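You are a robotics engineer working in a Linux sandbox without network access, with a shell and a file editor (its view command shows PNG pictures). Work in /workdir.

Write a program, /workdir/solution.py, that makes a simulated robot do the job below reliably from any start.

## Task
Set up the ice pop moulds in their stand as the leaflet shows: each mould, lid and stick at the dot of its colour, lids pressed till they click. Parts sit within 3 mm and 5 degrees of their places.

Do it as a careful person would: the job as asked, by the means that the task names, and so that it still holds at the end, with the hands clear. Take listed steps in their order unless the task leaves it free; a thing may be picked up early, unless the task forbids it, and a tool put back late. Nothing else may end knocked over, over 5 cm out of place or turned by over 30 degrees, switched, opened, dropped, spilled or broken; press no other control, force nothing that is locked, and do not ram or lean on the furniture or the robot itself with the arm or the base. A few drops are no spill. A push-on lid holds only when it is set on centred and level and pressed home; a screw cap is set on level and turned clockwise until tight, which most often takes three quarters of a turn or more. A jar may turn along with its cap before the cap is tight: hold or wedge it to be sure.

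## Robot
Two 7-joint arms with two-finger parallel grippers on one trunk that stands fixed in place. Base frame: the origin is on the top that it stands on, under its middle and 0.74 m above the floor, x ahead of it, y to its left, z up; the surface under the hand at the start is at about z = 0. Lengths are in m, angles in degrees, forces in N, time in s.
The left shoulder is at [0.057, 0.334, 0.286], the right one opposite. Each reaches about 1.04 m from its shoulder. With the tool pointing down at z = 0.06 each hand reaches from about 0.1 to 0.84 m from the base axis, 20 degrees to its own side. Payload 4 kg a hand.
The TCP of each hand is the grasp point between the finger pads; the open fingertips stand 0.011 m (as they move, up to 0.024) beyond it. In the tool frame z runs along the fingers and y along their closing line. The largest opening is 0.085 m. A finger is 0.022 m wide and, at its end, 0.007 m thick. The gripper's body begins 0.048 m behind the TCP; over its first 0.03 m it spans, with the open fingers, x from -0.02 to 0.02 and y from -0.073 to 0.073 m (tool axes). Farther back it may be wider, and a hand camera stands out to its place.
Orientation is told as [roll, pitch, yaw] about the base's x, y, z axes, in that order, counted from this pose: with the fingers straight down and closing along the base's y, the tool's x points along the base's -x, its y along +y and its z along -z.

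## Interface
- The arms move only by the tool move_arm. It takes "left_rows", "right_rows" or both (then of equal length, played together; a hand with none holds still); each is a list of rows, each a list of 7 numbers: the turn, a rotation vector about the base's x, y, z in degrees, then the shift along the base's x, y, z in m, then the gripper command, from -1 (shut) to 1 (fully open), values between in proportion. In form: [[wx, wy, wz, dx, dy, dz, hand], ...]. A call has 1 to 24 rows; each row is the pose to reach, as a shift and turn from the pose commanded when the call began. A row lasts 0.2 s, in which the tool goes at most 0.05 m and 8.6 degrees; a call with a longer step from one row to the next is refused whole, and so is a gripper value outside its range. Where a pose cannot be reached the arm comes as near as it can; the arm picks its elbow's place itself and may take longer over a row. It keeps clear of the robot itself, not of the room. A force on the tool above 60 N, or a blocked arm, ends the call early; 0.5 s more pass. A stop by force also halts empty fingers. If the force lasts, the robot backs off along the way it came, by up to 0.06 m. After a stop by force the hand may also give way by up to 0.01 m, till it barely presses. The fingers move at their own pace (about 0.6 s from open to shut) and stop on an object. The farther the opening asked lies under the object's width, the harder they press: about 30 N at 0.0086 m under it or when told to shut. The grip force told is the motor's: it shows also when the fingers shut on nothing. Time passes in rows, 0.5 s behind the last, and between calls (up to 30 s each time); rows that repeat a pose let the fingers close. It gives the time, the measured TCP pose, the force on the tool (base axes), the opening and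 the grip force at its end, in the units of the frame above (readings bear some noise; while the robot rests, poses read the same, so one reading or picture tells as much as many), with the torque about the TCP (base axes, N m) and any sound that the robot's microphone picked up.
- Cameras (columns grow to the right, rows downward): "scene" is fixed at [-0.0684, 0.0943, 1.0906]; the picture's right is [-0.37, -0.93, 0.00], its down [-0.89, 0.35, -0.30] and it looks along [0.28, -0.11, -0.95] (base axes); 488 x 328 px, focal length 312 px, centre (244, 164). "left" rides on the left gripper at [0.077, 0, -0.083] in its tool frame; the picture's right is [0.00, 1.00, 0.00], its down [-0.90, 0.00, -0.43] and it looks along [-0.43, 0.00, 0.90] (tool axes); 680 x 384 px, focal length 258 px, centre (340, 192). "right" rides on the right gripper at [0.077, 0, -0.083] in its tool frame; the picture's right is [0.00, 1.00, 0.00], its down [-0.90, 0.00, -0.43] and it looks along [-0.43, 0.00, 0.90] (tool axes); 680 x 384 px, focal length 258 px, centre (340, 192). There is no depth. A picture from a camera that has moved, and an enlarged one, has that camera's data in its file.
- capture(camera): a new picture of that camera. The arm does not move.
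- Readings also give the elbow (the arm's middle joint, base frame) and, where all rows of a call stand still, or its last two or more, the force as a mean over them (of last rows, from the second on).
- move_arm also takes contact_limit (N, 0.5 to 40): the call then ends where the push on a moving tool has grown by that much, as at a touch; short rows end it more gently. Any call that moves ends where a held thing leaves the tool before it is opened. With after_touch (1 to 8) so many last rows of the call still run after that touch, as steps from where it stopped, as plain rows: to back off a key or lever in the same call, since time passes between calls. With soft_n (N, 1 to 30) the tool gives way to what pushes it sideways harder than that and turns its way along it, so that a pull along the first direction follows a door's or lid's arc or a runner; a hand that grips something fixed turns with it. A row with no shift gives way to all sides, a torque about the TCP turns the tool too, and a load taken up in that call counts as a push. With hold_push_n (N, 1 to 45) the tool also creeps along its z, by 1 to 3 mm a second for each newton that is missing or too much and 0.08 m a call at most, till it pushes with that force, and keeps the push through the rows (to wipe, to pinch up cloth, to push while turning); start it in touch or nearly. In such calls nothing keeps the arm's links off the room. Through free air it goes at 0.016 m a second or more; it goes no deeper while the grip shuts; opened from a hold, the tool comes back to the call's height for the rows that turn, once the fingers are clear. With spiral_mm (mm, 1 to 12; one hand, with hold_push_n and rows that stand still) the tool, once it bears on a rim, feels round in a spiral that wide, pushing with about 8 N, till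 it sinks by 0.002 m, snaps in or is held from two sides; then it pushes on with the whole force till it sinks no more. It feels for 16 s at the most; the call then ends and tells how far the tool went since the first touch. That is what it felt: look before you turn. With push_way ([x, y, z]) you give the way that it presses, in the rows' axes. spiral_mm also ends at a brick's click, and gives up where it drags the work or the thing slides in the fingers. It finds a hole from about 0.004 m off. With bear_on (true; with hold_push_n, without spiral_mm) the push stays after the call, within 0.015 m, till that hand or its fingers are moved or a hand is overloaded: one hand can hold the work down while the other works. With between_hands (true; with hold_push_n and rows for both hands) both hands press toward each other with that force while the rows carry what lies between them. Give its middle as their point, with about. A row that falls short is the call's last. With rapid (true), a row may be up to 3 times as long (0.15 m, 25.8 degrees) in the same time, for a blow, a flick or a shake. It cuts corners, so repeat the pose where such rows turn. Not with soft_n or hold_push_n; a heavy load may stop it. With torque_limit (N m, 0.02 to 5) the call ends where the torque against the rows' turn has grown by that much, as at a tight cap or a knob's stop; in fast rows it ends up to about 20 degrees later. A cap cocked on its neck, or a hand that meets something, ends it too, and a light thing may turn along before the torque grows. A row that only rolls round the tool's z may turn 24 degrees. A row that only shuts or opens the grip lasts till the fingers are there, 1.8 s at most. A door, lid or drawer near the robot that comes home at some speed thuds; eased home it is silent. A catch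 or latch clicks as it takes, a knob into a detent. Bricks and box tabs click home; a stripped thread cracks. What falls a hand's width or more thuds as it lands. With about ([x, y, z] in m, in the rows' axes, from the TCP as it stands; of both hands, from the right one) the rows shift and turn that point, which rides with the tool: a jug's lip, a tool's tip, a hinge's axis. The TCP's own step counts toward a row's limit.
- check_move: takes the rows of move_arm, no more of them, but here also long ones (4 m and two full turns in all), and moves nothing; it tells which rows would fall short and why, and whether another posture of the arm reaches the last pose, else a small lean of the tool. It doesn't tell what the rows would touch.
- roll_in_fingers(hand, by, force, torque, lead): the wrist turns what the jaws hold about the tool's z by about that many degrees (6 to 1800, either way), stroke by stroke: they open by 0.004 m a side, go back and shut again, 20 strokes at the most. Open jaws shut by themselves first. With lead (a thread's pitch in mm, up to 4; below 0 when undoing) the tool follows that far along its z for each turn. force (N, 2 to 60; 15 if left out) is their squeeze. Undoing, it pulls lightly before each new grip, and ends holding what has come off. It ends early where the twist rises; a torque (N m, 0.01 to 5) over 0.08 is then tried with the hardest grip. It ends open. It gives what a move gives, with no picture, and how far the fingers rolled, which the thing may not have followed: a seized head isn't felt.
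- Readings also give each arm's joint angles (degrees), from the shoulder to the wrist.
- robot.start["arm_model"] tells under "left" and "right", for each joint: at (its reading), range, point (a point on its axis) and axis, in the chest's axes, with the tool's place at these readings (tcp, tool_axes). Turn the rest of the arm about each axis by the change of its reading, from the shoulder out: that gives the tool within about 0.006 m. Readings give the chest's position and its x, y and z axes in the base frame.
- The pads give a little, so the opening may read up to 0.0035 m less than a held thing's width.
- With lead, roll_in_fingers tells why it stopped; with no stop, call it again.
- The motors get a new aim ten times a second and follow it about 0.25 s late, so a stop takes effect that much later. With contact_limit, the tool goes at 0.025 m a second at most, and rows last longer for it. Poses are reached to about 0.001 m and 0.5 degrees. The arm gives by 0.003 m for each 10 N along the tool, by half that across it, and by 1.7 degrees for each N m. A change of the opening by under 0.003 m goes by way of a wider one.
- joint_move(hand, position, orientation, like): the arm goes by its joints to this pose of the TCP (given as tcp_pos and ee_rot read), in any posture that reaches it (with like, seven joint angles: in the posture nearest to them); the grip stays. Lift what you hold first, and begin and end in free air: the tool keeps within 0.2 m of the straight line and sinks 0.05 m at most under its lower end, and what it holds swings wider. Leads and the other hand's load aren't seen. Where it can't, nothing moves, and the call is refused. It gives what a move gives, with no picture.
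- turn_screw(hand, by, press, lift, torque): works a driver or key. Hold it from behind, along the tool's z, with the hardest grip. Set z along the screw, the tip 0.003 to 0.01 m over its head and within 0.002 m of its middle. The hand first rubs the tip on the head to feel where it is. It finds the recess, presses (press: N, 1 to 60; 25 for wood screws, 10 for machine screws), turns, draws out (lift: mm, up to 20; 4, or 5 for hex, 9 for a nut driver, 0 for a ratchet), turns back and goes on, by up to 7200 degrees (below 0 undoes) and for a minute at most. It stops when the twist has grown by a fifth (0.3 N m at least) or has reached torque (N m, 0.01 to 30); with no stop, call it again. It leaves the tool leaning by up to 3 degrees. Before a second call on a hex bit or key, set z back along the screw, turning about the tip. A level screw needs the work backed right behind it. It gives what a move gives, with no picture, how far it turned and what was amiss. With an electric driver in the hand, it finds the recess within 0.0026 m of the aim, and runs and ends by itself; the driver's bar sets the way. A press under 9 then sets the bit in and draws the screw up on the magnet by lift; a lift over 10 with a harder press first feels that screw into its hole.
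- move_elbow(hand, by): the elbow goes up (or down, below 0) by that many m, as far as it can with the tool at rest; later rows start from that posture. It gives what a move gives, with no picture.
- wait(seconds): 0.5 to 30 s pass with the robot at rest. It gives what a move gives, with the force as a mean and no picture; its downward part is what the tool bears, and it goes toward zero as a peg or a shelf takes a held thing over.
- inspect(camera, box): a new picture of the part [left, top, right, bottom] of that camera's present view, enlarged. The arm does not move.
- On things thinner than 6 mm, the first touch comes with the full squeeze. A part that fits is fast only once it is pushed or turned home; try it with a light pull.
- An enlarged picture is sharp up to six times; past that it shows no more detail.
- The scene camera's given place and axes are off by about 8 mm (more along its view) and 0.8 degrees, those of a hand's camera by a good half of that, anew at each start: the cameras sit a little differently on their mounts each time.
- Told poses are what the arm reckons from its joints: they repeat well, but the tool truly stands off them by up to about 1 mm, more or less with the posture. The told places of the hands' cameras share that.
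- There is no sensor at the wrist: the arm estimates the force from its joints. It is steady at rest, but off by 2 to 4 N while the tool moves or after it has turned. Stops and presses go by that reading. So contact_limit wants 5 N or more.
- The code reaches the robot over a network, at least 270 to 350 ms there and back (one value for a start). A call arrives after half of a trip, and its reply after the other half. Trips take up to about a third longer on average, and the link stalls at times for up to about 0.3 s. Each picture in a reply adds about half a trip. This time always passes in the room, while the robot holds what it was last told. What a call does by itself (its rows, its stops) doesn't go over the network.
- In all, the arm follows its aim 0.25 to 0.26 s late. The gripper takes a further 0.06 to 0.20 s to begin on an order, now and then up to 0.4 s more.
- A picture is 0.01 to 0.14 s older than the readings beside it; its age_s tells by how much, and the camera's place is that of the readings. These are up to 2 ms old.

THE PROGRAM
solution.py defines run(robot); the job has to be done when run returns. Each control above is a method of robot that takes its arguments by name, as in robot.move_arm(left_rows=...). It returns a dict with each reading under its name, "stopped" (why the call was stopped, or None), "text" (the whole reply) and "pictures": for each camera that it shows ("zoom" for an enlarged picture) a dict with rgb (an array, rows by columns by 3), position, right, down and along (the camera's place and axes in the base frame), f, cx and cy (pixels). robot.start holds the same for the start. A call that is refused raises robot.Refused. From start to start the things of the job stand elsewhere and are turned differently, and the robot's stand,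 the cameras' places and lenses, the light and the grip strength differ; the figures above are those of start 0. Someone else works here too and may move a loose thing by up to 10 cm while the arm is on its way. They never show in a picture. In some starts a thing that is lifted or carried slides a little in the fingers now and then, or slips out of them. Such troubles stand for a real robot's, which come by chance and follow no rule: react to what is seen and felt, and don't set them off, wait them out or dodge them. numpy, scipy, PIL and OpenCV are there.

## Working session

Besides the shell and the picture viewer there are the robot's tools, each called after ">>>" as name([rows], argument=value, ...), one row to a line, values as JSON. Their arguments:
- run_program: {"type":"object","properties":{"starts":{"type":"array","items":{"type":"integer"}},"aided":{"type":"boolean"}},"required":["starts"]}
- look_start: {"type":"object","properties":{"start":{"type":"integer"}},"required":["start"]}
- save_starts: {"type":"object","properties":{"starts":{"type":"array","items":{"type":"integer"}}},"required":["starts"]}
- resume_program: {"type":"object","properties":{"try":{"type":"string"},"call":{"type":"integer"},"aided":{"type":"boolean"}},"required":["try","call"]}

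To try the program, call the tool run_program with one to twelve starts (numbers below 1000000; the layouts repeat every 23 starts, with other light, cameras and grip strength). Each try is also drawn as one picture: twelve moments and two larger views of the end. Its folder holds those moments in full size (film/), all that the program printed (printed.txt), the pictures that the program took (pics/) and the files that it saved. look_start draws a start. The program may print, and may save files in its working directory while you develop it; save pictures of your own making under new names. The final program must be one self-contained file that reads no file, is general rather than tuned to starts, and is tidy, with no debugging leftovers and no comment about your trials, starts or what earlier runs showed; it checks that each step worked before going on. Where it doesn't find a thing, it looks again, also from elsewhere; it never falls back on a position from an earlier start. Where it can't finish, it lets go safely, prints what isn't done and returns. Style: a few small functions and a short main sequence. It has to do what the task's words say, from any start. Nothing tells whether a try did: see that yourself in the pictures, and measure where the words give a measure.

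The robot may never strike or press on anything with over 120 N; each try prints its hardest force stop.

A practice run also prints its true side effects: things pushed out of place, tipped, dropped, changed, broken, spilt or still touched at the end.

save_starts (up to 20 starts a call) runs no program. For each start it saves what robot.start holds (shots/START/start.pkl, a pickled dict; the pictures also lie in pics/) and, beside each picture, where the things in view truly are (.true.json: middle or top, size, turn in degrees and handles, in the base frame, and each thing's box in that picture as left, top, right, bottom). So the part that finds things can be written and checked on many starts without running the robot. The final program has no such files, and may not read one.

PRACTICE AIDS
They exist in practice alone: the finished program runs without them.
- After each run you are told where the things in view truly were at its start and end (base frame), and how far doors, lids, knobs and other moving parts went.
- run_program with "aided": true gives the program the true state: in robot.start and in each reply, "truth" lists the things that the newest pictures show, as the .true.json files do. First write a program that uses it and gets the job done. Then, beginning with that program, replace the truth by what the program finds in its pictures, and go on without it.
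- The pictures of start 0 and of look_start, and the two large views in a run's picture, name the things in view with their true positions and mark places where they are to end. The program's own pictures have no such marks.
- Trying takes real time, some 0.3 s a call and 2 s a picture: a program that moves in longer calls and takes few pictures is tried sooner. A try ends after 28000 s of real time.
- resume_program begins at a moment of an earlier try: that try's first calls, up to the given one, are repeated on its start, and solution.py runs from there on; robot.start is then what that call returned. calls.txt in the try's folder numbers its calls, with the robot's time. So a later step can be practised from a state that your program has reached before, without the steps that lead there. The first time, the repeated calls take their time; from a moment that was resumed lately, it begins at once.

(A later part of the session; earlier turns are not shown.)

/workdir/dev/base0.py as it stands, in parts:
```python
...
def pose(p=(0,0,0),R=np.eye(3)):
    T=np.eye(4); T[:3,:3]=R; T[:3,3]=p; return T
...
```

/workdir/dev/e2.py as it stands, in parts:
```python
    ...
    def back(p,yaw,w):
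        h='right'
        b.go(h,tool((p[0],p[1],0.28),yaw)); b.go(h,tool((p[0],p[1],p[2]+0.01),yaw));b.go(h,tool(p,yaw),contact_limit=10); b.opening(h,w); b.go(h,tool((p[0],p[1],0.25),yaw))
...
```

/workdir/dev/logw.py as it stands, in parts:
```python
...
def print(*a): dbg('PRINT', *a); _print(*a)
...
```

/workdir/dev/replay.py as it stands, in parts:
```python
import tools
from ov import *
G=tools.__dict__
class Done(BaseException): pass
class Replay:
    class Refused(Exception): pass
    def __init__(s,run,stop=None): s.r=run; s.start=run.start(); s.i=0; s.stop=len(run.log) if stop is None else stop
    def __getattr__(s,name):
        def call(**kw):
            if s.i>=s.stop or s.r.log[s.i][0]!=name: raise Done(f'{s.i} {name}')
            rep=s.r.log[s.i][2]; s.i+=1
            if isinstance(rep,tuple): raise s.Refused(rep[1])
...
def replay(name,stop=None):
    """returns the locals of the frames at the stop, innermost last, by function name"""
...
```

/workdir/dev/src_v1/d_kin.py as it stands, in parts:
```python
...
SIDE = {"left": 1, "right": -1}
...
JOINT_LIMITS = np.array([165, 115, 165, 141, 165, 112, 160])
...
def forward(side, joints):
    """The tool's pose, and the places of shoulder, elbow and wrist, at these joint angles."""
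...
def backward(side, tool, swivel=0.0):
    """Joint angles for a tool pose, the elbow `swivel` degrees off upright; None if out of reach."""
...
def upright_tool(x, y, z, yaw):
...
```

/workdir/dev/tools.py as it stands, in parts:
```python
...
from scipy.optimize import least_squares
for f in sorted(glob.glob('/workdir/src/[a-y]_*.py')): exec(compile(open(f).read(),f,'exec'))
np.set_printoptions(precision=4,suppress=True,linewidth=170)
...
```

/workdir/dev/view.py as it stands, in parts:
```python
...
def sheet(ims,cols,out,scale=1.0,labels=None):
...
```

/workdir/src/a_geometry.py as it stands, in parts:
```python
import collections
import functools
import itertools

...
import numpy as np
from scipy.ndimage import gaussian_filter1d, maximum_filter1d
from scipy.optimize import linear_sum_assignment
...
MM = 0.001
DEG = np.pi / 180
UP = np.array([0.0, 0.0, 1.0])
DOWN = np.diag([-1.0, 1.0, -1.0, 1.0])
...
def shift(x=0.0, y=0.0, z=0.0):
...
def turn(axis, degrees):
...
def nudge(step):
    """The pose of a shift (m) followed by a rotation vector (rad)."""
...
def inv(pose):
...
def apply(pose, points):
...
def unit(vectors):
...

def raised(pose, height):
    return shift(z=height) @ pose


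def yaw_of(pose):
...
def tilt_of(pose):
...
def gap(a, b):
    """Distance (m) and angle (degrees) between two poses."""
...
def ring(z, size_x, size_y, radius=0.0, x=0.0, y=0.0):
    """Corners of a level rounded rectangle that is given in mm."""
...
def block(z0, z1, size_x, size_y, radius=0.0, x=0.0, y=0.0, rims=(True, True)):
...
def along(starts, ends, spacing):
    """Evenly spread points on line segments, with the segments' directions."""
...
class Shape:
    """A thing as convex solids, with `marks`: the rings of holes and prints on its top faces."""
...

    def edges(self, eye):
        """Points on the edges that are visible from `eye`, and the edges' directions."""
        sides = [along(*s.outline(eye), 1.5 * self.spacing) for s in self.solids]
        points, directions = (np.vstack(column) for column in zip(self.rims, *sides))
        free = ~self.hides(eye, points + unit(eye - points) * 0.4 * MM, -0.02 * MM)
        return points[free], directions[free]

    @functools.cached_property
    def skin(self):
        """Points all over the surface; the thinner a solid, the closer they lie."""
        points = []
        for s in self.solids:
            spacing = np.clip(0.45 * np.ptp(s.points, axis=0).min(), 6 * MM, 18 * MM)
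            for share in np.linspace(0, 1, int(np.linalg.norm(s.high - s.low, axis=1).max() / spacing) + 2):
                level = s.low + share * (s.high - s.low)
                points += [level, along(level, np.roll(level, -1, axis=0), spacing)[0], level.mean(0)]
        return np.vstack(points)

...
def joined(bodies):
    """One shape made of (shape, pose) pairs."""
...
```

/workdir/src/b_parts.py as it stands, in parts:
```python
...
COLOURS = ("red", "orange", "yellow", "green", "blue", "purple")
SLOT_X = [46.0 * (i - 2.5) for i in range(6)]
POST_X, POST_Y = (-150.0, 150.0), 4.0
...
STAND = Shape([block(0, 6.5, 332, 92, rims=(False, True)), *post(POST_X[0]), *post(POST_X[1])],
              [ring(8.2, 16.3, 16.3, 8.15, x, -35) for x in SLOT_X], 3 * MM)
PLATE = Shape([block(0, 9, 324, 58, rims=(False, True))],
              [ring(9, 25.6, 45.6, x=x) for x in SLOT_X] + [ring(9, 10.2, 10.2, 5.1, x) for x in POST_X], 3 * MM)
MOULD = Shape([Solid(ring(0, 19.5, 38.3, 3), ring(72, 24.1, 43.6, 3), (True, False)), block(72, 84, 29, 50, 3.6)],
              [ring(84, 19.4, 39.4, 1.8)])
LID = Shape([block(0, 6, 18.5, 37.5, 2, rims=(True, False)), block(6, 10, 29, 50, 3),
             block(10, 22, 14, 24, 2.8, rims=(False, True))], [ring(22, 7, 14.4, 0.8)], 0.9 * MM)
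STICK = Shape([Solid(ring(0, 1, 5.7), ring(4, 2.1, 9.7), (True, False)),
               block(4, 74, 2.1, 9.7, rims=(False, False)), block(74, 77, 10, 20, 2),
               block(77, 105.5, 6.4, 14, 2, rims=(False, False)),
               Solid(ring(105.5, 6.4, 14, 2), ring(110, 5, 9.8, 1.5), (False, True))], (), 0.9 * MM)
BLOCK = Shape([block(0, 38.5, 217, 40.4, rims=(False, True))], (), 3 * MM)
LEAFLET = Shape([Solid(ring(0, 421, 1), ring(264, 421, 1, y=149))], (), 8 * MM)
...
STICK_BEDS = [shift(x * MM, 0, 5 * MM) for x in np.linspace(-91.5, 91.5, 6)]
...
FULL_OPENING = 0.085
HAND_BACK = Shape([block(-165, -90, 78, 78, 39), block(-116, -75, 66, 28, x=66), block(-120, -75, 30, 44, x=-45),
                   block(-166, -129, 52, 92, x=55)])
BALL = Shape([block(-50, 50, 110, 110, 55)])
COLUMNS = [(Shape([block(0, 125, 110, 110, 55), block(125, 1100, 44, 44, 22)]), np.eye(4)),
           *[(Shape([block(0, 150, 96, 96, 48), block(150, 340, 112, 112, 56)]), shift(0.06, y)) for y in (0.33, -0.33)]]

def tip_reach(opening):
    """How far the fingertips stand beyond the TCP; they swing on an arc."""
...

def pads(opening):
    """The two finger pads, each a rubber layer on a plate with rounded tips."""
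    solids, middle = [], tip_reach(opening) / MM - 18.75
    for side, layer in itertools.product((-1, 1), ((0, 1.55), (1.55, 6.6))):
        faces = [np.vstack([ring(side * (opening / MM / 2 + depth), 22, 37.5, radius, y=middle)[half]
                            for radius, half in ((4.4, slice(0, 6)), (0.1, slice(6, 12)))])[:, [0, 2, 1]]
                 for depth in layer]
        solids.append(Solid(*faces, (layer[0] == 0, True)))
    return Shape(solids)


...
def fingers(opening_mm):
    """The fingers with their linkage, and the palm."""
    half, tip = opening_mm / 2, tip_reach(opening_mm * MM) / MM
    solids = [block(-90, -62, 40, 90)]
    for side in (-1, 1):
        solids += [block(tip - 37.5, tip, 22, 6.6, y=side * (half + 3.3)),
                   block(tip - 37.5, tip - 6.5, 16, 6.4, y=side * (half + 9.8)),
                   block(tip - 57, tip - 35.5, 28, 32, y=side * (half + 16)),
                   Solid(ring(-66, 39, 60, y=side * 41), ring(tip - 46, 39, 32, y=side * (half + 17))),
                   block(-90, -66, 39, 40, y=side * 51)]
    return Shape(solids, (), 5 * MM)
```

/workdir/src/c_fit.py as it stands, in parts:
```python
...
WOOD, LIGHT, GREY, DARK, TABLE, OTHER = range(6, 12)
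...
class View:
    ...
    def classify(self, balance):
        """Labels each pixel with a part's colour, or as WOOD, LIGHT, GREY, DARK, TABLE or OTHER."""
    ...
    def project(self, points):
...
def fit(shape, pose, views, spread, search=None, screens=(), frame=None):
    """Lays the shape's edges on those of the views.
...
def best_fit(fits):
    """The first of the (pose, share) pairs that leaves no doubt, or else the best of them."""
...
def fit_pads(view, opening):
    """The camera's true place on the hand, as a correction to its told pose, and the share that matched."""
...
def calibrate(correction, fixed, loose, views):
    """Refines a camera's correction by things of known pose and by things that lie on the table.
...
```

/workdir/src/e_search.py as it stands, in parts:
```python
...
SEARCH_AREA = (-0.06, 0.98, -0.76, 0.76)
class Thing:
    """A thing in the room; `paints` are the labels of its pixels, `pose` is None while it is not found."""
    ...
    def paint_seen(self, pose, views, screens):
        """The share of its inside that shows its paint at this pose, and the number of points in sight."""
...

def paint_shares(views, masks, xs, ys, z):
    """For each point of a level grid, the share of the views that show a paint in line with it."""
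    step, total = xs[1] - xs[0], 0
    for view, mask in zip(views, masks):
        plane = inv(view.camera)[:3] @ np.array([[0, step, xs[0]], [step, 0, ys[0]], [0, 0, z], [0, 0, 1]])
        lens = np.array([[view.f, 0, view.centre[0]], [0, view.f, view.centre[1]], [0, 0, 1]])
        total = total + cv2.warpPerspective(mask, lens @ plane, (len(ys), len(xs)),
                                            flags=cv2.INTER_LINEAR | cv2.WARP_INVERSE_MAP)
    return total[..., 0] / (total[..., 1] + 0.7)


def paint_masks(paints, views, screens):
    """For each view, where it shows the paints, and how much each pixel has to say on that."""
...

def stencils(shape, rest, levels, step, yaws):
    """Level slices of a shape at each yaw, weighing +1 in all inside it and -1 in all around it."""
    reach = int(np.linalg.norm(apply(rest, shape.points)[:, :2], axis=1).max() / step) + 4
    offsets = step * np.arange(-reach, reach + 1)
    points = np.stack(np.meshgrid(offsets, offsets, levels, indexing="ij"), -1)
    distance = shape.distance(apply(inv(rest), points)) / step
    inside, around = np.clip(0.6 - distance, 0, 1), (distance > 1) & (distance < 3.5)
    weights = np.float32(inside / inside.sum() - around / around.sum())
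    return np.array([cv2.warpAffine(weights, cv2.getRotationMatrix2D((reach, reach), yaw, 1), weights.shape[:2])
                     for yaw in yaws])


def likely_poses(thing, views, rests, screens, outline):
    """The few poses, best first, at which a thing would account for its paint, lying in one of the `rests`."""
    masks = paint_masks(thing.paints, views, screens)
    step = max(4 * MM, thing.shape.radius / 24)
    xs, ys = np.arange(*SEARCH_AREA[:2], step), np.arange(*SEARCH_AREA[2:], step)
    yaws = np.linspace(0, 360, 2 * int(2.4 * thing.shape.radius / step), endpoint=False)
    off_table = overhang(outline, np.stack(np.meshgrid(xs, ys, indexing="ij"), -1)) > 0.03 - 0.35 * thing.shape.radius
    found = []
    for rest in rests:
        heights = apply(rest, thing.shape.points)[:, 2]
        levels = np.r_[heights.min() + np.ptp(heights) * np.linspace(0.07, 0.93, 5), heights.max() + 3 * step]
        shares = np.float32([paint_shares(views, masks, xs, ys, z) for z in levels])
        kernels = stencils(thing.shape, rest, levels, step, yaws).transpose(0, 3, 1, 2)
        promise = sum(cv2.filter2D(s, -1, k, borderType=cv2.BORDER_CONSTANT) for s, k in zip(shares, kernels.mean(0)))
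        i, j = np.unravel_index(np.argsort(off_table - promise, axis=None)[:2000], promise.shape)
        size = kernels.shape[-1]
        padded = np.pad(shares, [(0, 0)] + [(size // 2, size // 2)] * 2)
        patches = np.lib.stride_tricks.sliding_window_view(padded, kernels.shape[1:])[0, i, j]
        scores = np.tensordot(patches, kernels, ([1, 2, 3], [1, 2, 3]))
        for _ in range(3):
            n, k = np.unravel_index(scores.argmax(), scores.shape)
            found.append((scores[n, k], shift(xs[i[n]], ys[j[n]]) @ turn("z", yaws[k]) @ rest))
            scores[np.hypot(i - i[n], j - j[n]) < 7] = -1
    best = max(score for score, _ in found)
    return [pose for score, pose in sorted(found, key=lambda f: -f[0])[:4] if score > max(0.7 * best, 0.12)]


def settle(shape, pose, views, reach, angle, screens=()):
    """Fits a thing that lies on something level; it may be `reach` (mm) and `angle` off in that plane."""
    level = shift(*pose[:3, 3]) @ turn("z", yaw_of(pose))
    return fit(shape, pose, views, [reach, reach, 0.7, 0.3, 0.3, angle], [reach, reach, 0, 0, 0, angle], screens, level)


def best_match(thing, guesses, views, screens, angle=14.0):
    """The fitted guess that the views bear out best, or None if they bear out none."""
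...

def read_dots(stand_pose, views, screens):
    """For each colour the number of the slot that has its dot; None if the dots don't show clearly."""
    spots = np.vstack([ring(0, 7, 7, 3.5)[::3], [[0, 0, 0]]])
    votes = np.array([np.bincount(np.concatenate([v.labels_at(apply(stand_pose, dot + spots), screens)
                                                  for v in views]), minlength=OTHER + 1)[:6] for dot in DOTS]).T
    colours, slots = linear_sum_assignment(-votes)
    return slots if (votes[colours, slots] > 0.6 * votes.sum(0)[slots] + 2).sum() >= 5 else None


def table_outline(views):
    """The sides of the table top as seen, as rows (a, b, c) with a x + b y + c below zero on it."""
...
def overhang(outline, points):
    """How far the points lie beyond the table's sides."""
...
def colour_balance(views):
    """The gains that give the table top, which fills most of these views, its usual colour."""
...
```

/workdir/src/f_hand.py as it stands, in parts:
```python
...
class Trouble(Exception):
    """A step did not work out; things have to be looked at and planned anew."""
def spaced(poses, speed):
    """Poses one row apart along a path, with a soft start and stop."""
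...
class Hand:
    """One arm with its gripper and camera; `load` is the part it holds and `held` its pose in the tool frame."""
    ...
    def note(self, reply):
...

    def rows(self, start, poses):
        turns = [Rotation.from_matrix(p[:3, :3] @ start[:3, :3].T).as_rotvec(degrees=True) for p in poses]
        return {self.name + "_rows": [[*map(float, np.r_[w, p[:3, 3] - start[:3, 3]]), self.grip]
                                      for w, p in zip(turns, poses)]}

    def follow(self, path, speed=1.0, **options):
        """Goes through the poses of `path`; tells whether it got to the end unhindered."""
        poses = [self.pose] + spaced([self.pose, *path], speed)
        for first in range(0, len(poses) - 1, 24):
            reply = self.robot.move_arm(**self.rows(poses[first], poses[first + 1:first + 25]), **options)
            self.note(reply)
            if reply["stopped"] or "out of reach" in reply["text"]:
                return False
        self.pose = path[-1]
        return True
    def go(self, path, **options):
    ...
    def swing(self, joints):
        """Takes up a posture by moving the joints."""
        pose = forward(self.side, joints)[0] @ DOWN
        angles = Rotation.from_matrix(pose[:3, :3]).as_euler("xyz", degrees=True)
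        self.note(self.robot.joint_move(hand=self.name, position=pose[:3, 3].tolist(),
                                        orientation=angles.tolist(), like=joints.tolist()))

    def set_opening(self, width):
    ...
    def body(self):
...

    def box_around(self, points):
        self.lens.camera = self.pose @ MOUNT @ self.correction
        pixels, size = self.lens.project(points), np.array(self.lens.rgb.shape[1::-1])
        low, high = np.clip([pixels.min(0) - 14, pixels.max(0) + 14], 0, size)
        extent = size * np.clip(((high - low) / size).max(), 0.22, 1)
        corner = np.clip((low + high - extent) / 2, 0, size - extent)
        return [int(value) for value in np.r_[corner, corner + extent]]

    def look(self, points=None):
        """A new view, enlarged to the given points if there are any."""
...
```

```bash
cd /workdir/dev && cat > p3.py <<'E'
import re,glob,numpy as np
for f in sorted(glob.glob('../runs/01[23]_*/notes.txt')):
    L=open(f).read().split('\n'); out=[]; name=''; first=False
    for i,l in enumerate(L):
        m=re.search(r'==== (\w+ ?\w*) (left|right)',l)
        if m: name=m[1]; prev=None
        m=re.search(r'measure_load (\[.*?\]) r(\[.*?\])',l)
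        if m:
            p=np.array(eval(m[1])); 
            j=i-1
            while ' fit ' in L[j-1] and L[j-1].split()[0]==L[i].split()[0]: j-=1
            d=re.search(r'fit \w+ v1 ([\d.]+) d(\[.*?\]) r(\[.*?\])',L[j]); 
            if i-j>1 or np.abs(eval(d[2])).max()>1.5 or np.abs(eval(d[3])).max()>2.5: out.append(f"{L[i].split()[0][1:]} {name} n{i-j} {d[1]} {d[2]} {d[3]}")
    print(f.split('/')[2],*out,sep='\n    ')
E
python3 p3.py
```

```text
012_start0
    309 blue lid n1 0.85 [0.7, -1.5, 2.1] [-6.1, -0.3, -0.3]
    311 blue lid n1 0.99 [0.2, 1.2, -2.0] [5.7, -0.3, 0.1]
    397 yellow stick n1 0.61 [0.6, 18.3, -7.1] [5.9, -0.1, 0.1]
    399 yellow stick n1 0.62 [0.5, 2.8, -1.3] [0.9, -0.5, -0.0]
    401 yellow stick n1 0.76 [-0.4, -3.5, 1.7] [-1.2, -0.1, 0.3]
    403 yellow stick n1 0.76 [0.0, -1.2, 1.7] [0.0, -0.1, -0.1]
    424 green stick n1 0.69 [-0.5, 12.8, -6.2] [3.4, 0.4, -0.4]
    426 green stick n1 0.79 [-0.6, 3.8, -1.6] [1.3, 0.6, -0.5]
    470 purple stick n1 0.88 [0.1, 5.1, -4.1] [0.8, 0.1, -0.4]
    472 purple stick n1 0.98 [0.1, -5.2, 3.2] [-1.3, 0.1, -0.4]
012_start17
    201 red lid n1 0.82 [0.5, 0.3, 4.0] [7.4, -0.1, 0.4]
    203 red lid n1 1.00 [0.2, -0.7, -4.0] [-7.4, -0.2, 0.2]
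013_start1
    154 blue mould n10 0.86 [-0.0, 0.0, 0.0] [0.0, -0.0, -0.1]
    172 purple mould n10 0.78 [-0.2, -0.5, 0.1] [-0.2, 0.1, 0.1]
    174 purple mould n10 0.72 [-0.1, 0.4, -0.1] [0.2, 0.1, 0.1]
    183 purple mould n10 0.81 [-0.1, 1.5, -0.5] [0.4, 0.1, 0.1]
    185 purple mould n10 0.70 [0.5, 0.4, -0.1] [0.1, -0.3, -0.0]
    187 purple mould n10 0.72 [0.5, -0.0, 0.0] [-0.0, -0.3, 0.0]
    189 purple mould n10 0.73 [0.5, -0.1, 0.0] [-0.0, -0.3, -0.0]
    208 red lid n10 0.89 [0.0, 0.4, -0.3] [0.1, -0.1, 0.1]
    272 green lid n3 0.90 [-0.0, 0.0, -0.0] [0.0, -0.0, 0.0]
    290 blue lid n10 0.88 [0.1, 0.0, -0.2] [-0.0, -0.3, 0.2]
    430 purple stick n10 0.88 [0.3, 0.0, -0.2] [-0.1, -0.2, 0.3]
013_start10
    70 red mould n10 0.90 [0.2, 0.3, 0.1] [0.2, -0.1, -0.2]
    90 orange mould n10 0.87 [0.0, -0.2, -0.4] [-0.1, 0.0, -0.1]
    92 orange mould n10 0.89 [-0.1, -0.2, 0.1] [-0.1, 0.0, -0.1]
    111 yellow mould n2 0.44 [1.7, -0.1, -1.2] [0.0, -1.7, 0.0]
    192 red lid n10 0.82 [0.0, 0.1, 0.1] [0.3, 0.7, 0.1]
    194 red lid n10 0.82 [-0.0, 0.1, 0.0] [0.3, -0.1, 0.1]
    196 red lid n10 0.84 [0.0, 0.1, -0.0] [0.3, -0.0, 0.1]
    284 green lid n10 0.81 [-0.1, 0.0, -0.1] [-0.1, 0.2, -0.2]
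    286 green lid n10 0.82 [-0.1, 0.0, 0.1] [0.1, 0.2, -0.2]
    327 blue lid n10 0.86 [-0.0, 0.0, -0.0] [0.0, 0.0, -0.0]
013_start12
    270 green lid n10 0.80 [-0.1, 0.1, -0.1] [-0.1, 0.0, -0.0]
    413 blue stick n1 0.93 [0.1, 0.5, 1.7] [-0.3, 0.0, 0.3]
    429 purple stick n2 0.74 [0.3, 4.5, 1.0] [2.4, -0.1, 0.2]
013_start15
    89 orange mould n10 0.90 [0.2, -0.4, -0.1] [-0.4, -0.2, -0.0]
    109 yellow mould n3 0.90 [-0.1, 0.0, -0.4] [-0.1, -0.0, 0.1]
    173 purple mould n10 0.90 [-0.2, 0.2, -0.4] [0.2, -0.3, -0.0]
    218 orange lid n10 0.83 [0.2, 0.0, -0.0] [-0.0, -0.1, -0.2]
    220 orange lid n10 0.83 [0.0, 0.0, -0.0] [-0.0, -0.1, -0.2]
    280 blue lid n4 0.88 [0.0, 0.0, -0.0] [-0.0, -0.1, -0.1]
    282 blue lid n2 0.88 [0.2, 0.0, -1.6] [-0.1, -2.6, -0.0]
    327 red stick n10 0.88 [0.1, -0.2, 0.7] [-0.1, -0.1, -0.0]
    329 red stick n10 0.88 [0.1, -0.2, 1.1] [-0.1, -0.2, 0.0]
    345 orange stick n10 0.84 [0.6, -0.1, 0.2] [-0.0, -0.4, -0.1]
    347 orange stick n1 0.91 [0.1, -0.2, -1.6] [-0.1, 0.4, -0.1]
    363 yellow stick n10 0.79 [-0.3, -0.2, -1.0] [-0.1, 0.4, 0.0]
    365 yellow stick n10 0.90 [-0.3, -0.7, 1.6] [-0.4, -0.1, 0.1]
    381 green stick n10 0.82 [0.1, 0.8, -0.3] [0.4, -0.1, 0.2]
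    383 green stick n10 0.76 [-0.1, -0.2, 0.1] [-0.0, 0.1, 0.2]
    400 blue stick n10 0.87 [-0.3, -0.1, -0.7] [0.0, 0.4, -0.0]
    402 blue stick n10 0.85 [0.5, -0.1, 1.4] [0.0, -0.7, -0.0]
    420 purple stick n10 0.75 [0.2, 1.0, -0.5] [0.5, -0.1, 0.1]
    422 purple stick n5 0.61 [1.0, 2.8, 0.9] [2.1, -0.6, 0.1]
    424 purple stick n10 0.70 [-0.2, 0.2, 0.1] [0.1, 0.2, 0.1]
013_start2
013_start3
    138 green mould n10 0.86 [-0.8, 0.0, -0.6] [0.1, 0.3, 0.0]
013_start4
    160 blue mould n10 0.88 [0.0, -0.5, 0.0] [-0.3, 0.0, -0.0]
    181 purple mould n10 0.85 [0.3, 0.6, 0.1] [0.4, -0.1, -0.2]
    242 yellow lid n10 0.81 [-0.2, 0.0, -0.1] [0.2, -0.1, -0.1]
    244 yellow lid n10 0.85 [0.0, 0.1, 0.0] [0.0, 0.1, 0.0]
    293 blue lid n10 0.81 [-0.1, 0.3, -0.3] [-0.3, 0.4, -0.2]
    315 purple lid n10 0.87 [0.0, 0.0, 0.0] [-0.0, -0.0, -0.0]
013_start5
    155 blue mould n10 0.90 [-0.5, -0.8, 0.6] [-0.6, 0.0, -0.1]
    183 purple mould n10 0.89 [-0.0, 0.9, -0.2] [0.6, -0.1, 0.3]
    185 purple mould n10 0.90 [-0.0, 0.9, -0.1] [0.6, -0.0, 0.3]
    305 green lid n10 0.87 [0.0, 0.1, -0.1] [0.0, 0.0, -0.0]
    307 green lid n10 0.87 [0.0, -0.1, 0.1] [0.0, -0.0, 0.0]
    309 green lid n10 0.90 [0.0, -0.0, 0.0] [0.0, 0.0, -0.0]
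    311 green lid n10 0.86 [0.0, 0.1, -0.1] [0.0, 0.0, -0.0]
    368 purple lid n10 0.74 [0.2, -0.0, -0.1] [-0.2, -0.2, 0.2]
    425 yellow stick n10 0.87 [0.2, 0.1, 0.0] [0.0, -0.2, -0.3]
    456 green stick n10 0.87 [-0.3, -0.0, -0.2] [0.1, 0.2, -0.3]
013_start7
    86 orange mould n10 0.89 [-1.0, -0.7, -0.4] [-0.3, 0.7, 0.1]
    88 orange mould n10 0.82 [-1.0, 0.0, 0.0] [-0.0, 0.7, 0.1]
    128 green mould n10 0.83 [0.1, 0.2, -0.4] [0.1, 0.3, -0.1]
    130 green mould n10 0.86 [0.2, 0.2, 0.1] [0.1, -0.2, -0.2]
    148 blue mould n10 0.89 [-0.1, -0.3, -0.1] [-0.2, 0.1, -0.0]
    150 blue mould n10 0.89 [-0.1, -0.3, -0.1] [-0.2, 0.0, 0.0]
    282 blue lid n10 0.78 [1.1, -0.0, -0.1] [-0.0, -1.9, -0.0]
    284 blue lid n10 0.83 [-0.2, -0.0, -0.5] [-0.1, 2.0, 0.0]
    303 purple lid n10 0.89 [0.3, -0.0, -0.5] [-0.0, -0.4, -0.0]
    305 purple lid n10 0.78 [-0.5, -0.0, 0.1] [-0.0, 0.8, 0.0]
    307 purple lid n10 0.76 [0.1, -0.0, 0.0] [-0.0, -0.1, 0.0]
    309 purple lid n10 0.71 [0.0, -0.0, 0.0] [-0.0, -0.0, 0.0]
013_start9
    110 yellow mould n10 0.86 [-0.1, 0.1, -0.2] [-0.0, -0.0, 0.1]
    321 purple lid n10 0.86 [-0.0, 0.2, -0.2] [0.1, -0.0, 0.0]
    325 purple lid n10 0.84 [-0.0, -0.0, 0.1] [-0.1, -0.0, 0.0]
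    378 yellow stick n10 0.88 [-0.3, -0.0, -0.3] [-0.1, 0.1, -0.3]
```

```bash
cd /workdir/dev && cat view.py plan_test.py | head -70; cat > p4.py <<'E'
from replay import *
for s in (1,2,3,4,5,7,9,10,12,15):
    fr=replay(f'013_start{s}',36); sc=fr['run']['scene']
    o=sc.outline
    far=lambda d: max(t for t in np.arange(0,1.2,.005) if overhang(o,np.array([.3,0])+t*np.array(d))<0)
    P=np.array([p.pose[:3,3] for p in sc.parts if p.pose is not None])
    print(s,'right',-far([0,-1]).round(3),'left',far([0,1]).round(3),'far',(.3+far([1,0])).round(3),'parts overhang',overhang(o,P).max().round(3),P[overhang(o,P).argmax()].round(2),'leaflet',sc.leaflet.pose[:2,3].round(2),round(yaw_of(sc.leaflet.pose)))
E
python3 p4.py | grep -v stopped; python3 - <<'E'
import cv2,numpy as np
from view import sheet
sheet([cv2.imread(f'/workdir/runs/013_start{s}/pics/000_scene.png')[...,::-1] for s in (5,10,2,3)],2,'/workdir/dev/a.png',1.3,[5,10,2,3])
E
```

```text
import pickle,sys,cv2,numpy as np
def sheet(ims,cols,out,scale=1.0,labels=None):
    h=max(i.shape[0] for i in ims); w=max(i.shape[1] for i in ims)
    T=[]
    for k,i in enumerate(ims):
        t=np.zeros((h,w,3),np.uint8); t[:i.shape[0],:i.shape[1]]=i
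        if labels: cv2.putText(t,str(labels[k]),(5,22),0,.7,(255,255,0),2)
        T.append(t)
    while len(T)%cols: T.append(np.zeros((h,w,3),np.uint8))
    im=np.vstack([np.hstack(T[i:i+cols]) for i in range(0,len(T),cols)])
    if scale!=1: im=cv2.resize(im,None,fx=scale,fy=scale,interpolation=cv2.INTER_AREA if scale<1 else cv2.INTER_CUBIC)
    cv2.imwrite(out,im[...,::-1])
if __name__=='__main__':
    L=pickle.load(open(sys.argv[1]+'/log.pkl','rb'))
    idx=eval(sys.argv[2]); idx=[i for i in idx if i<len(L)]
    sheet([L[i]['pic']['rgb'] for i in idx],int(sys.argv[3]),'/workdir/dev/a.png',float(sys.argv[4]),[f"{i} {L[i]['tag']}" for i in idx])
    print(len(L))
from tools import *
from truth import truth
import time
class R: pass
def fake(s):
    r=R(); r.start=pickle.load(open(f'../shots/{s}/start.pkl','rb')); sc=Scene(r); T=truth(s)
    for t in sc.things:
        n={'plate':'slotted plate','stand':'mould stand'}.get(t.name,t.name)
        if n in T: t.pose=flat(*T[n]['centre'][:2],T[n]['yaw'],T[n]['foot_top_z'][0])
    for p in sc.parts[1:]: p.home[0,3]=SLOT_X[p.paints[0]]*MM
    sc.outline=np.array([[1,0,-1.],[0,1,-.8],[0,-1,-.8],[-1,0,-.2]])
    return sc
if __name__=='__main__':
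  for s in range(23):
    sc=fake(s); out=[]; t=time.time()
    for p in sc.parts:
        if p.pose is not None:
            try: r=choose(sc,p); out.append(f"{r.hand.name[0]}{r.grasp.width*1000:.0f}/{tilt_of(r.grasp.tool@DOWN):.0f}:{r.cost:.1f}")
            except Trouble: out.append(f'**{p.name}**')
        p.seated=True; p.pose=sc.stand.pose@p.home
    print(s,round(time.time()-t,1),' '.join(out))
1 right -0.615 left 0.57 far 0.82 parts overhang -0.155 [ 0.28  0.42 -0.  ] leaflet [0.48 0.02] -86
2 right -0.615 left 0.57 far 0.82 parts overhang -0.11 [ 0.21 -0.51 -0.  ] leaflet [0.49 0.06] -79
3 right -0.615 left 0.57 far 0.83 parts overhang -0.132 [ 0.03 -0.15 -0.  ] leaflet [ 0.52 -0.07] -103
4 right -0.665 left 0.52 far 0.825 parts overhang -0.149 [ 0.39 -0.52  0.  ] leaflet [ 0.52 -0.07] -76
5 right -0.615 left 0.57 far 0.83 parts overhang -0.162 [ 0.19 -0.46 -0.  ] leaflet [ 0.51 -0.07] -98
7 right -0.775 left 0.415 far 0.825 parts overhang -0.147 [ 0.05 -0.47  0.  ] leaflet [ 0.45 -0.09] -90
9 right -0.67 left 0.52 far 0.825 parts overhang -0.127 [ 0.03 -0.2  -0.  ] leaflet [ 0.49 -0.17] -91
10 right -0.715 left 0.47 far 0.825 parts overhang -0.132 [ 0.41 -0.59  0.  ] leaflet [ 0.51 -0.02] -109
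12 right -0.625 left 0.57 far 0.82 parts overhang -0.153 [ 0.24  0.42 -0.  ] leaflet [0.49 0.08] -80
15 right -0.455 left 0.425 far 1.02 parts overhang -0.156 [ 0.86 -0.1  -0.  ] leaflet [0.4 0.1] 0
```

View /workdir/dev/a.png

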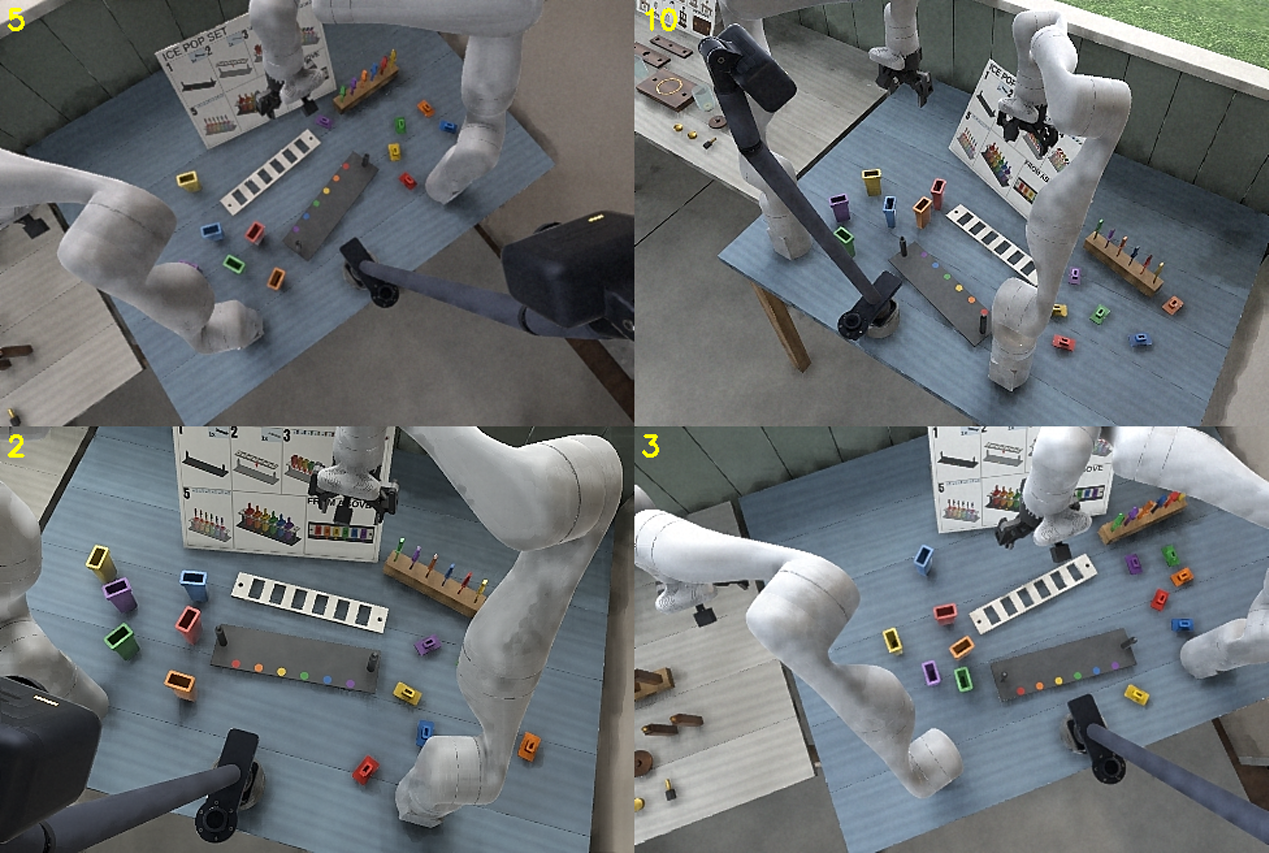

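```bash
cd /workdir && cp -r src dev/src_v2 && python3 - <<'E'
import re
def sub(f,a,b,n=1):
    s=open('src/'+f).read(); assert s.count(a)>=1,(f,a); open('src/'+f,'w').write(s.replace(a,b) if n==0 else s.replace(a,b,n))
sub('a_geometry.py','''def raised(pose, height):
    return shift(z=height) @ pose
''','''def raised(pose, height, way=UP):
    return shift(*height * way) @ pose
''')
sub('a_geometry.py','import collections\n','import collections\nimport contextlib\n')
sub('a_geometry.py','import gaussian_filter1d,','import gaussian_filter, gaussian_filter1d,')
sub('a_geometry.py','''    def edges(self, eye):''','''    def lowest(self, pose):
        return apply(pose, self.points)[:, 2].min()

    def edges(self, eye):''')
sub('b_parts.py','block(0, 150, 96, 96, 48), block(150, 340, 112, 112, 56)','block(0, 150, 116, 116, 58), block(150, 345, 124, 124, 62)')
sub('b_parts.py','''    solids = [block(-90, -62, 40, 90)]
    for side in (-1, 1):
        solids += [block(tip - 37.5, tip, 22, 6.6, y=side * (half + 3.3)),
                   block(tip - 37.5''','''    solids = [block(-90, -62, 40, 90), *pads(opening_mm * MM, [(0, 6.6)]).solids]
    for side in (-1, 1):
        solids += [block(tip - 37.5''')
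sub('b_parts.py','def pads(opening):','def pads(opening, layers=((0, 1.55), (1.55, 6.6))):')
sub('b_parts.py','itertools.product((-1, 1), ((0, 1.55), (1.55, 6.6)))','itertools.product((-1, 1), layers)')
sub('b_parts.py','DOTS = ','DOT = Shape([block(8, 8.4, 17, 17, 8.5, y=-35 - POST_Y)])\nDOTS = ')
sub('f_hand.py','''    def rows(self, start, poses):
        turns = [Rotation.from_matrix(p[:3, :3] @ start[:3, :3].T).as_rotvec(degrees=True) for p in poses]
        return {self.name + "_rows": [[*map(float, np.r_[w, p[:3, 3] - start[:3, 3]]), self.grip]
                                      for w, p in zip(turns, poses)]}

    def follow(self, path, speed=1.0, **options):
        """Goes through the poses of `path`; tells whether it got to the end unhindered."""
        poses = [self.pose] + spaced([self.pose, *path], speed)
        for first in range(0, len(poses) - 1, 24):
            reply = self.robot.move_arm(**self.rows(poses[first], poses[first + 1:first + 25]), **options)
            self.note(reply)
            if reply["stopped"] or "out of reach" in reply["text"]:
                return False
''','''    def order(self, control, **arguments):
        """Calls a control that moves the arm; tells whether the arm got to the end unhindered."""
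        try:
            reply = control(**arguments)
        except self.robot.Refused as refusal:
            raise Trouble(f"the {self.name} arm can't move so ({refusal})") from None
        self.note(reply)
        return not reply["stopped"] and "out of reach" not in reply["text"]

    def rows(self, start, poses):
        turns = [Rotation.from_matrix(p[:3, :3] @ start[:3, :3].T).as_rotvec(degrees=True) for p in poses]
        return {self.name + "_rows": [[*map(float, np.r_[w, p[:3, 3] - start[:3, 3]]), self.grip]
                                      for w, p in zip(turns, poses)]}

    def follow(self, path, speed=1.0, **options):
        """Goes through the poses of `path`; tells whether it got to the end unhindered."""
        poses = [self.pose] + spaced([self.pose, *path], speed)
        for first in range(0, len(poses) - 1, 20):
            if not self.order(self.robot.move_arm, **self.rows(poses[first], poses[first + 1:first + 21]), **options):
                return False
''')
sub('f_hand.py','''        self.note(self.robot.joint_move(hand=self.name, position=pose[:3, 3].tolist(),
                                        orientation=angles.tolist(), like=joints.tolist()))
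''','''        if not self.order(self.robot.joint_move, hand=self.name, position=pose[:3, 3].tolist(),
                          orientation=angles.tolist(), like=joints.tolist()):
            raise Trouble(f"the {self.name} hand was held up")
''')
sub('e_search.py','def paint_shares(views, masks, xs, ys, z):','def paint_shares(views, masks, xs, ys, z, doubt=0.7):')
sub('e_search.py','(total[..., 1] + 0.7)','(total[..., 1] + doubt)')
sub('e_search.py','''def likely_poses(thing, views, rests, screens, outline):
    """The few poses, best first, at which a thing would account for its paint, lying in one of the `rests`."""''','''def likely_poses(thing, views, screens, outline):
    """The few poses, best first, at which a thing that stands on the table would account for its paint."""''')
s=open('src/e_search.py').read()
a=s.index('    found = []\n    for rest in rests:'); b=s.index('def settle(')
s=s[:a]+'''    height = 2 * thing.shape.half[2]
    levels = np.r_[height * np.linspace(0.07, 0.93, 5), height + 3 * step]
    shares = np.float32([paint_shares(views, masks, xs, ys, z) for z in levels])
    kernels = stencils(thing.shape, levels, step, yaws).transpose(0, 3, 1, 2)
    promise = sum(cv2.filter2D(s, -1, k, borderType=cv2.BORDER_CONSTANT) for s, k in zip(shares, kernels.mean(0)))
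    i, j = np.unravel_index(np.argsort(off_table - promise, axis=None)[:2000], promise.shape)
    padded = np.pad(shares, [(0, 0)] + [(kernels.shape[-1] // 2,) * 2] * 2)
    patches = np.lib.stride_tricks.sliding_window_view(padded, kernels.shape[1:])[0, i, j]
    scores = np.tensordot(patches, kernels, ([1, 2, 3], [1, 2, 3]))
    least, poses = max(0.7 * scores.max(), 0.12), []
    while len(poses) < 3 and scores.max() > least:
        n, k = np.unravel_index(scores.argmax(), scores.shape)
        poses.append(shift(xs[i[n]], ys[j[n]]) @ turn("z", yaws[k]))
        scores[np.hypot(i - i[n], j - j[n]) < 7] = -1
    return poses


def stray_paint(thing, views, screens, outline):
    """The few places, best first, at which the views agree on a thing's paint outside the `screens`."""
    masks = paint_masks(thing.paints, views, screens)
    xs, ys, zs = np.arange(*SEARCH_AREA[:2], 0.005), np.arange(*SEARCH_AREA[2:], 0.005), np.arange(0.004, 0.16, 0.007)
    grid = np.stack(np.meshgrid(xs, ys, zs, indexing="ij"), -1)
    shares = np.dstack([paint_shares(views, masks, xs, ys, z, 2.0) for z in zs])
    scores = gaussian_filter(shares ** 4, thing.shape.radius / 0.02) * (overhang(outline, grid[:, :, :1]) < 0.03)
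    least, places = max(0.1 * scores.max(), 1e-4), []
    while len(places) < 3 and scores.max() > least:
        places.append(grid[np.unravel_index(scores.argmax(), scores.shape)])
        scores[np.linalg.norm(grid - places[-1], axis=-1) < 1.5 * thing.shape.radius] = 0
    return places


def tangent_planes(view, paints, screens, centre, radius):
    """Planes through the camera that enclose the patch of paint near `centre`, as rows (normal, offset)."""
    mask = np.uint8(paint_masks(paints, [view], screens)[0][..., 0])
    _, patches, stats, middles = cv2.connectedComponentsWithStats(cv2.morphologyEx(mask, cv2.MORPH_OPEN, None))
    eye = view.camera[:3, 3]
    near = np.linalg.norm(middles - view.project(centre), axis=1) < radius * view.f / np.linalg.norm(centre - eye)
    areas = np.r_[0, (stats[:, cv2.CC_STAT_AREA] * near)[1:]]
    if areas.max() < 100:
        return np.zeros((0, 4))
    pixels = np.argwhere((areas > 0.1 * areas.max())[patches])[:, ::-1] - view.centre
    directions = ring(0, 2000, 2000, 1000)[:, :2]
    normals = unit(np.c_[directions, -(pixels @ directions.T).max(0) / view.f]) @ view.camera[:3, :3].T
    return np.c_[normals, normals @ eye]


def enclosed_poses(shape, planes):
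    """A few unlike poses, best first, at which a shape touches the planes; where it is hidden it may pass them."""
    corners, normals = shape.points[ConvexHull(shape.points).vertices], planes[:, :3]

    def placed(turns):
        reach = np.max([turns.apply(corner) @ normals.T for corner in corners], axis=0)
        gaps, weights = planes[:, 3] - reach, np.ones_like(reach)
        for scale in (8 * MM, 3 * MM, 1.5 * MM):
            weighted = normals.T * weights[:, None]
            places = np.linalg.solve(weighted @ normals, weighted @ gaps[..., None])[..., 0]
            misses = gaps - places @ normals.T
            weights = np.where(misses > 0, 1.0, 0.5) / (1 + (misses / scale) ** 2)
        return places, (np.where(misses > 0, 1.0, 0.5) * np.log1p((misses / scale) ** 2)).sum(1)

    random = np.random.default_rng(0)
    turns = Rotation.from_quat(random.normal(size=(6000, 4)))
    errors = placed(turns)[1]
    for _ in range(8):
        best = turns[errors.argmin()]
        apart = np.minimum(*((turns.inv() * best * Rotation.from_euler("z", a)).magnitude() for a in (0, np.pi)))
        errors[apart < 35 * DEG] = np.inf
        for spread in (8, 4, 2, 1):
            trials = best * Rotation.from_rotvec(random.normal(0, spread * DEG, (150, 3)))
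            places, misfits = placed(trials)
            best = trials[misfits.argmin()]
        yield nudge(np.r_[places[misfits.argmin()], best.as_rotvec()])


'''+s[b:]
s=s.replace('def stencils(shape, rest, levels','def stencils(shape, levels').replace('apply(rest, shape.points)[:, :2]','shape.points[:, :2]').replace('shape.distance(apply(inv(rest), points))','shape.distance(points)')
open('src/e_search.py','w').write(s)
E
cat > src/g_plan.py <<'E'


# ---------------------------------------------------------------- room for an arm

LINK_RADIUS = 0.056
PARKED = np.array([-15.0, -20, 0, 60, 0, 90, 0])
STEEPEST = 57


def link_points(side, joints, start=0.4):
    """Points along the middle of the arm, from a share of the upper arm to the back of the hand."""
    tool, (top, elbow, wrist) = forward(side, joints)
    corners = np.array([top + start * (elbow - top), elbow, wrist, apply(tool, np.array([0, 0, -0.2]))])
    return np.vstack([corners, along(corners[:-1], corners[1:], 0.04)[0]])


def strain(joints):
    """A cost for joints that are near their ends, and for a wrist or an elbow that is nearly straight."""
    room = np.r_[(JOINT_LIMITS - np.abs(joints)) / [30, 20, 30, 8, 30, 10, 45], (joints[[3, 5]] - [20, 10]) / 20]
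    return np.inf if room.min() < 0 else 1.5 * (np.maximum(0, 1 - room) ** 2).sum() + 0.3 * (joints[6] / 90) ** 2


class Space:
    """The room that a hand has among `bodies` and the other arm; beyond the table's `outline` there may be walls."""

    def __init__(self, hand, bodies, other_joints, outline):
        self.hand, self.side, self.outline = hand, hand.side, outline
        other = forward(-hand.side, other_joints)[0]
        self.bodies = [*bodies, (HAND_BACK, other), (fingers(60), other),
                       *((BALL, shift(*point)) for point in link_points(-hand.side, other_joints, 0.15))]
        self.middles = np.array([apply(pose, shape.middle) for shape, pose in self.bodies])
        self.radii = np.array([shape.radius for shape, _ in self.bodies])

    def clearances(self, points, cap):
        """The distances, up to `cap`, from the points to the table and to the bodies that are near."""
        gaps = [points[:, 2].min()]
        apart = np.linalg.norm(self.middles - np.clip(self.middles, points.min(0), points.max(0)), axis=1)
        for shape, pose in itertools.compress(self.bodies, apart < self.radii + cap):
            local = (points - pose[:3, 3]) @ pose[:3, :3]
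            local = local[(np.abs(local - shape.middle) < shape.half + cap).all(1)]
            gaps.append(shape.distance(local).min(initial=cap) if len(local) else cap)
        return np.minimum(gaps, cap)

    def crowding(self, points, least, ample):
        """A cost that rises as the points come nearer than `ample` to anything, without end at `least`."""
        gaps = self.clearances(points, ample)
        return np.inf if gaps.min() < least else (((ample - gaps) / (ample - least)) ** 2).sum()

    def outmost(self, joints):
        """How far the arm stands out beyond the table, not counting the elbow as it folds back."""
        tool, (_, elbow, wrist) = forward(self.side, joints)
        elbow[0] = max(elbow[0], 0.06)
        return max(overhang(self.outline, apply(tool, HAND_BACK.points)).max(),
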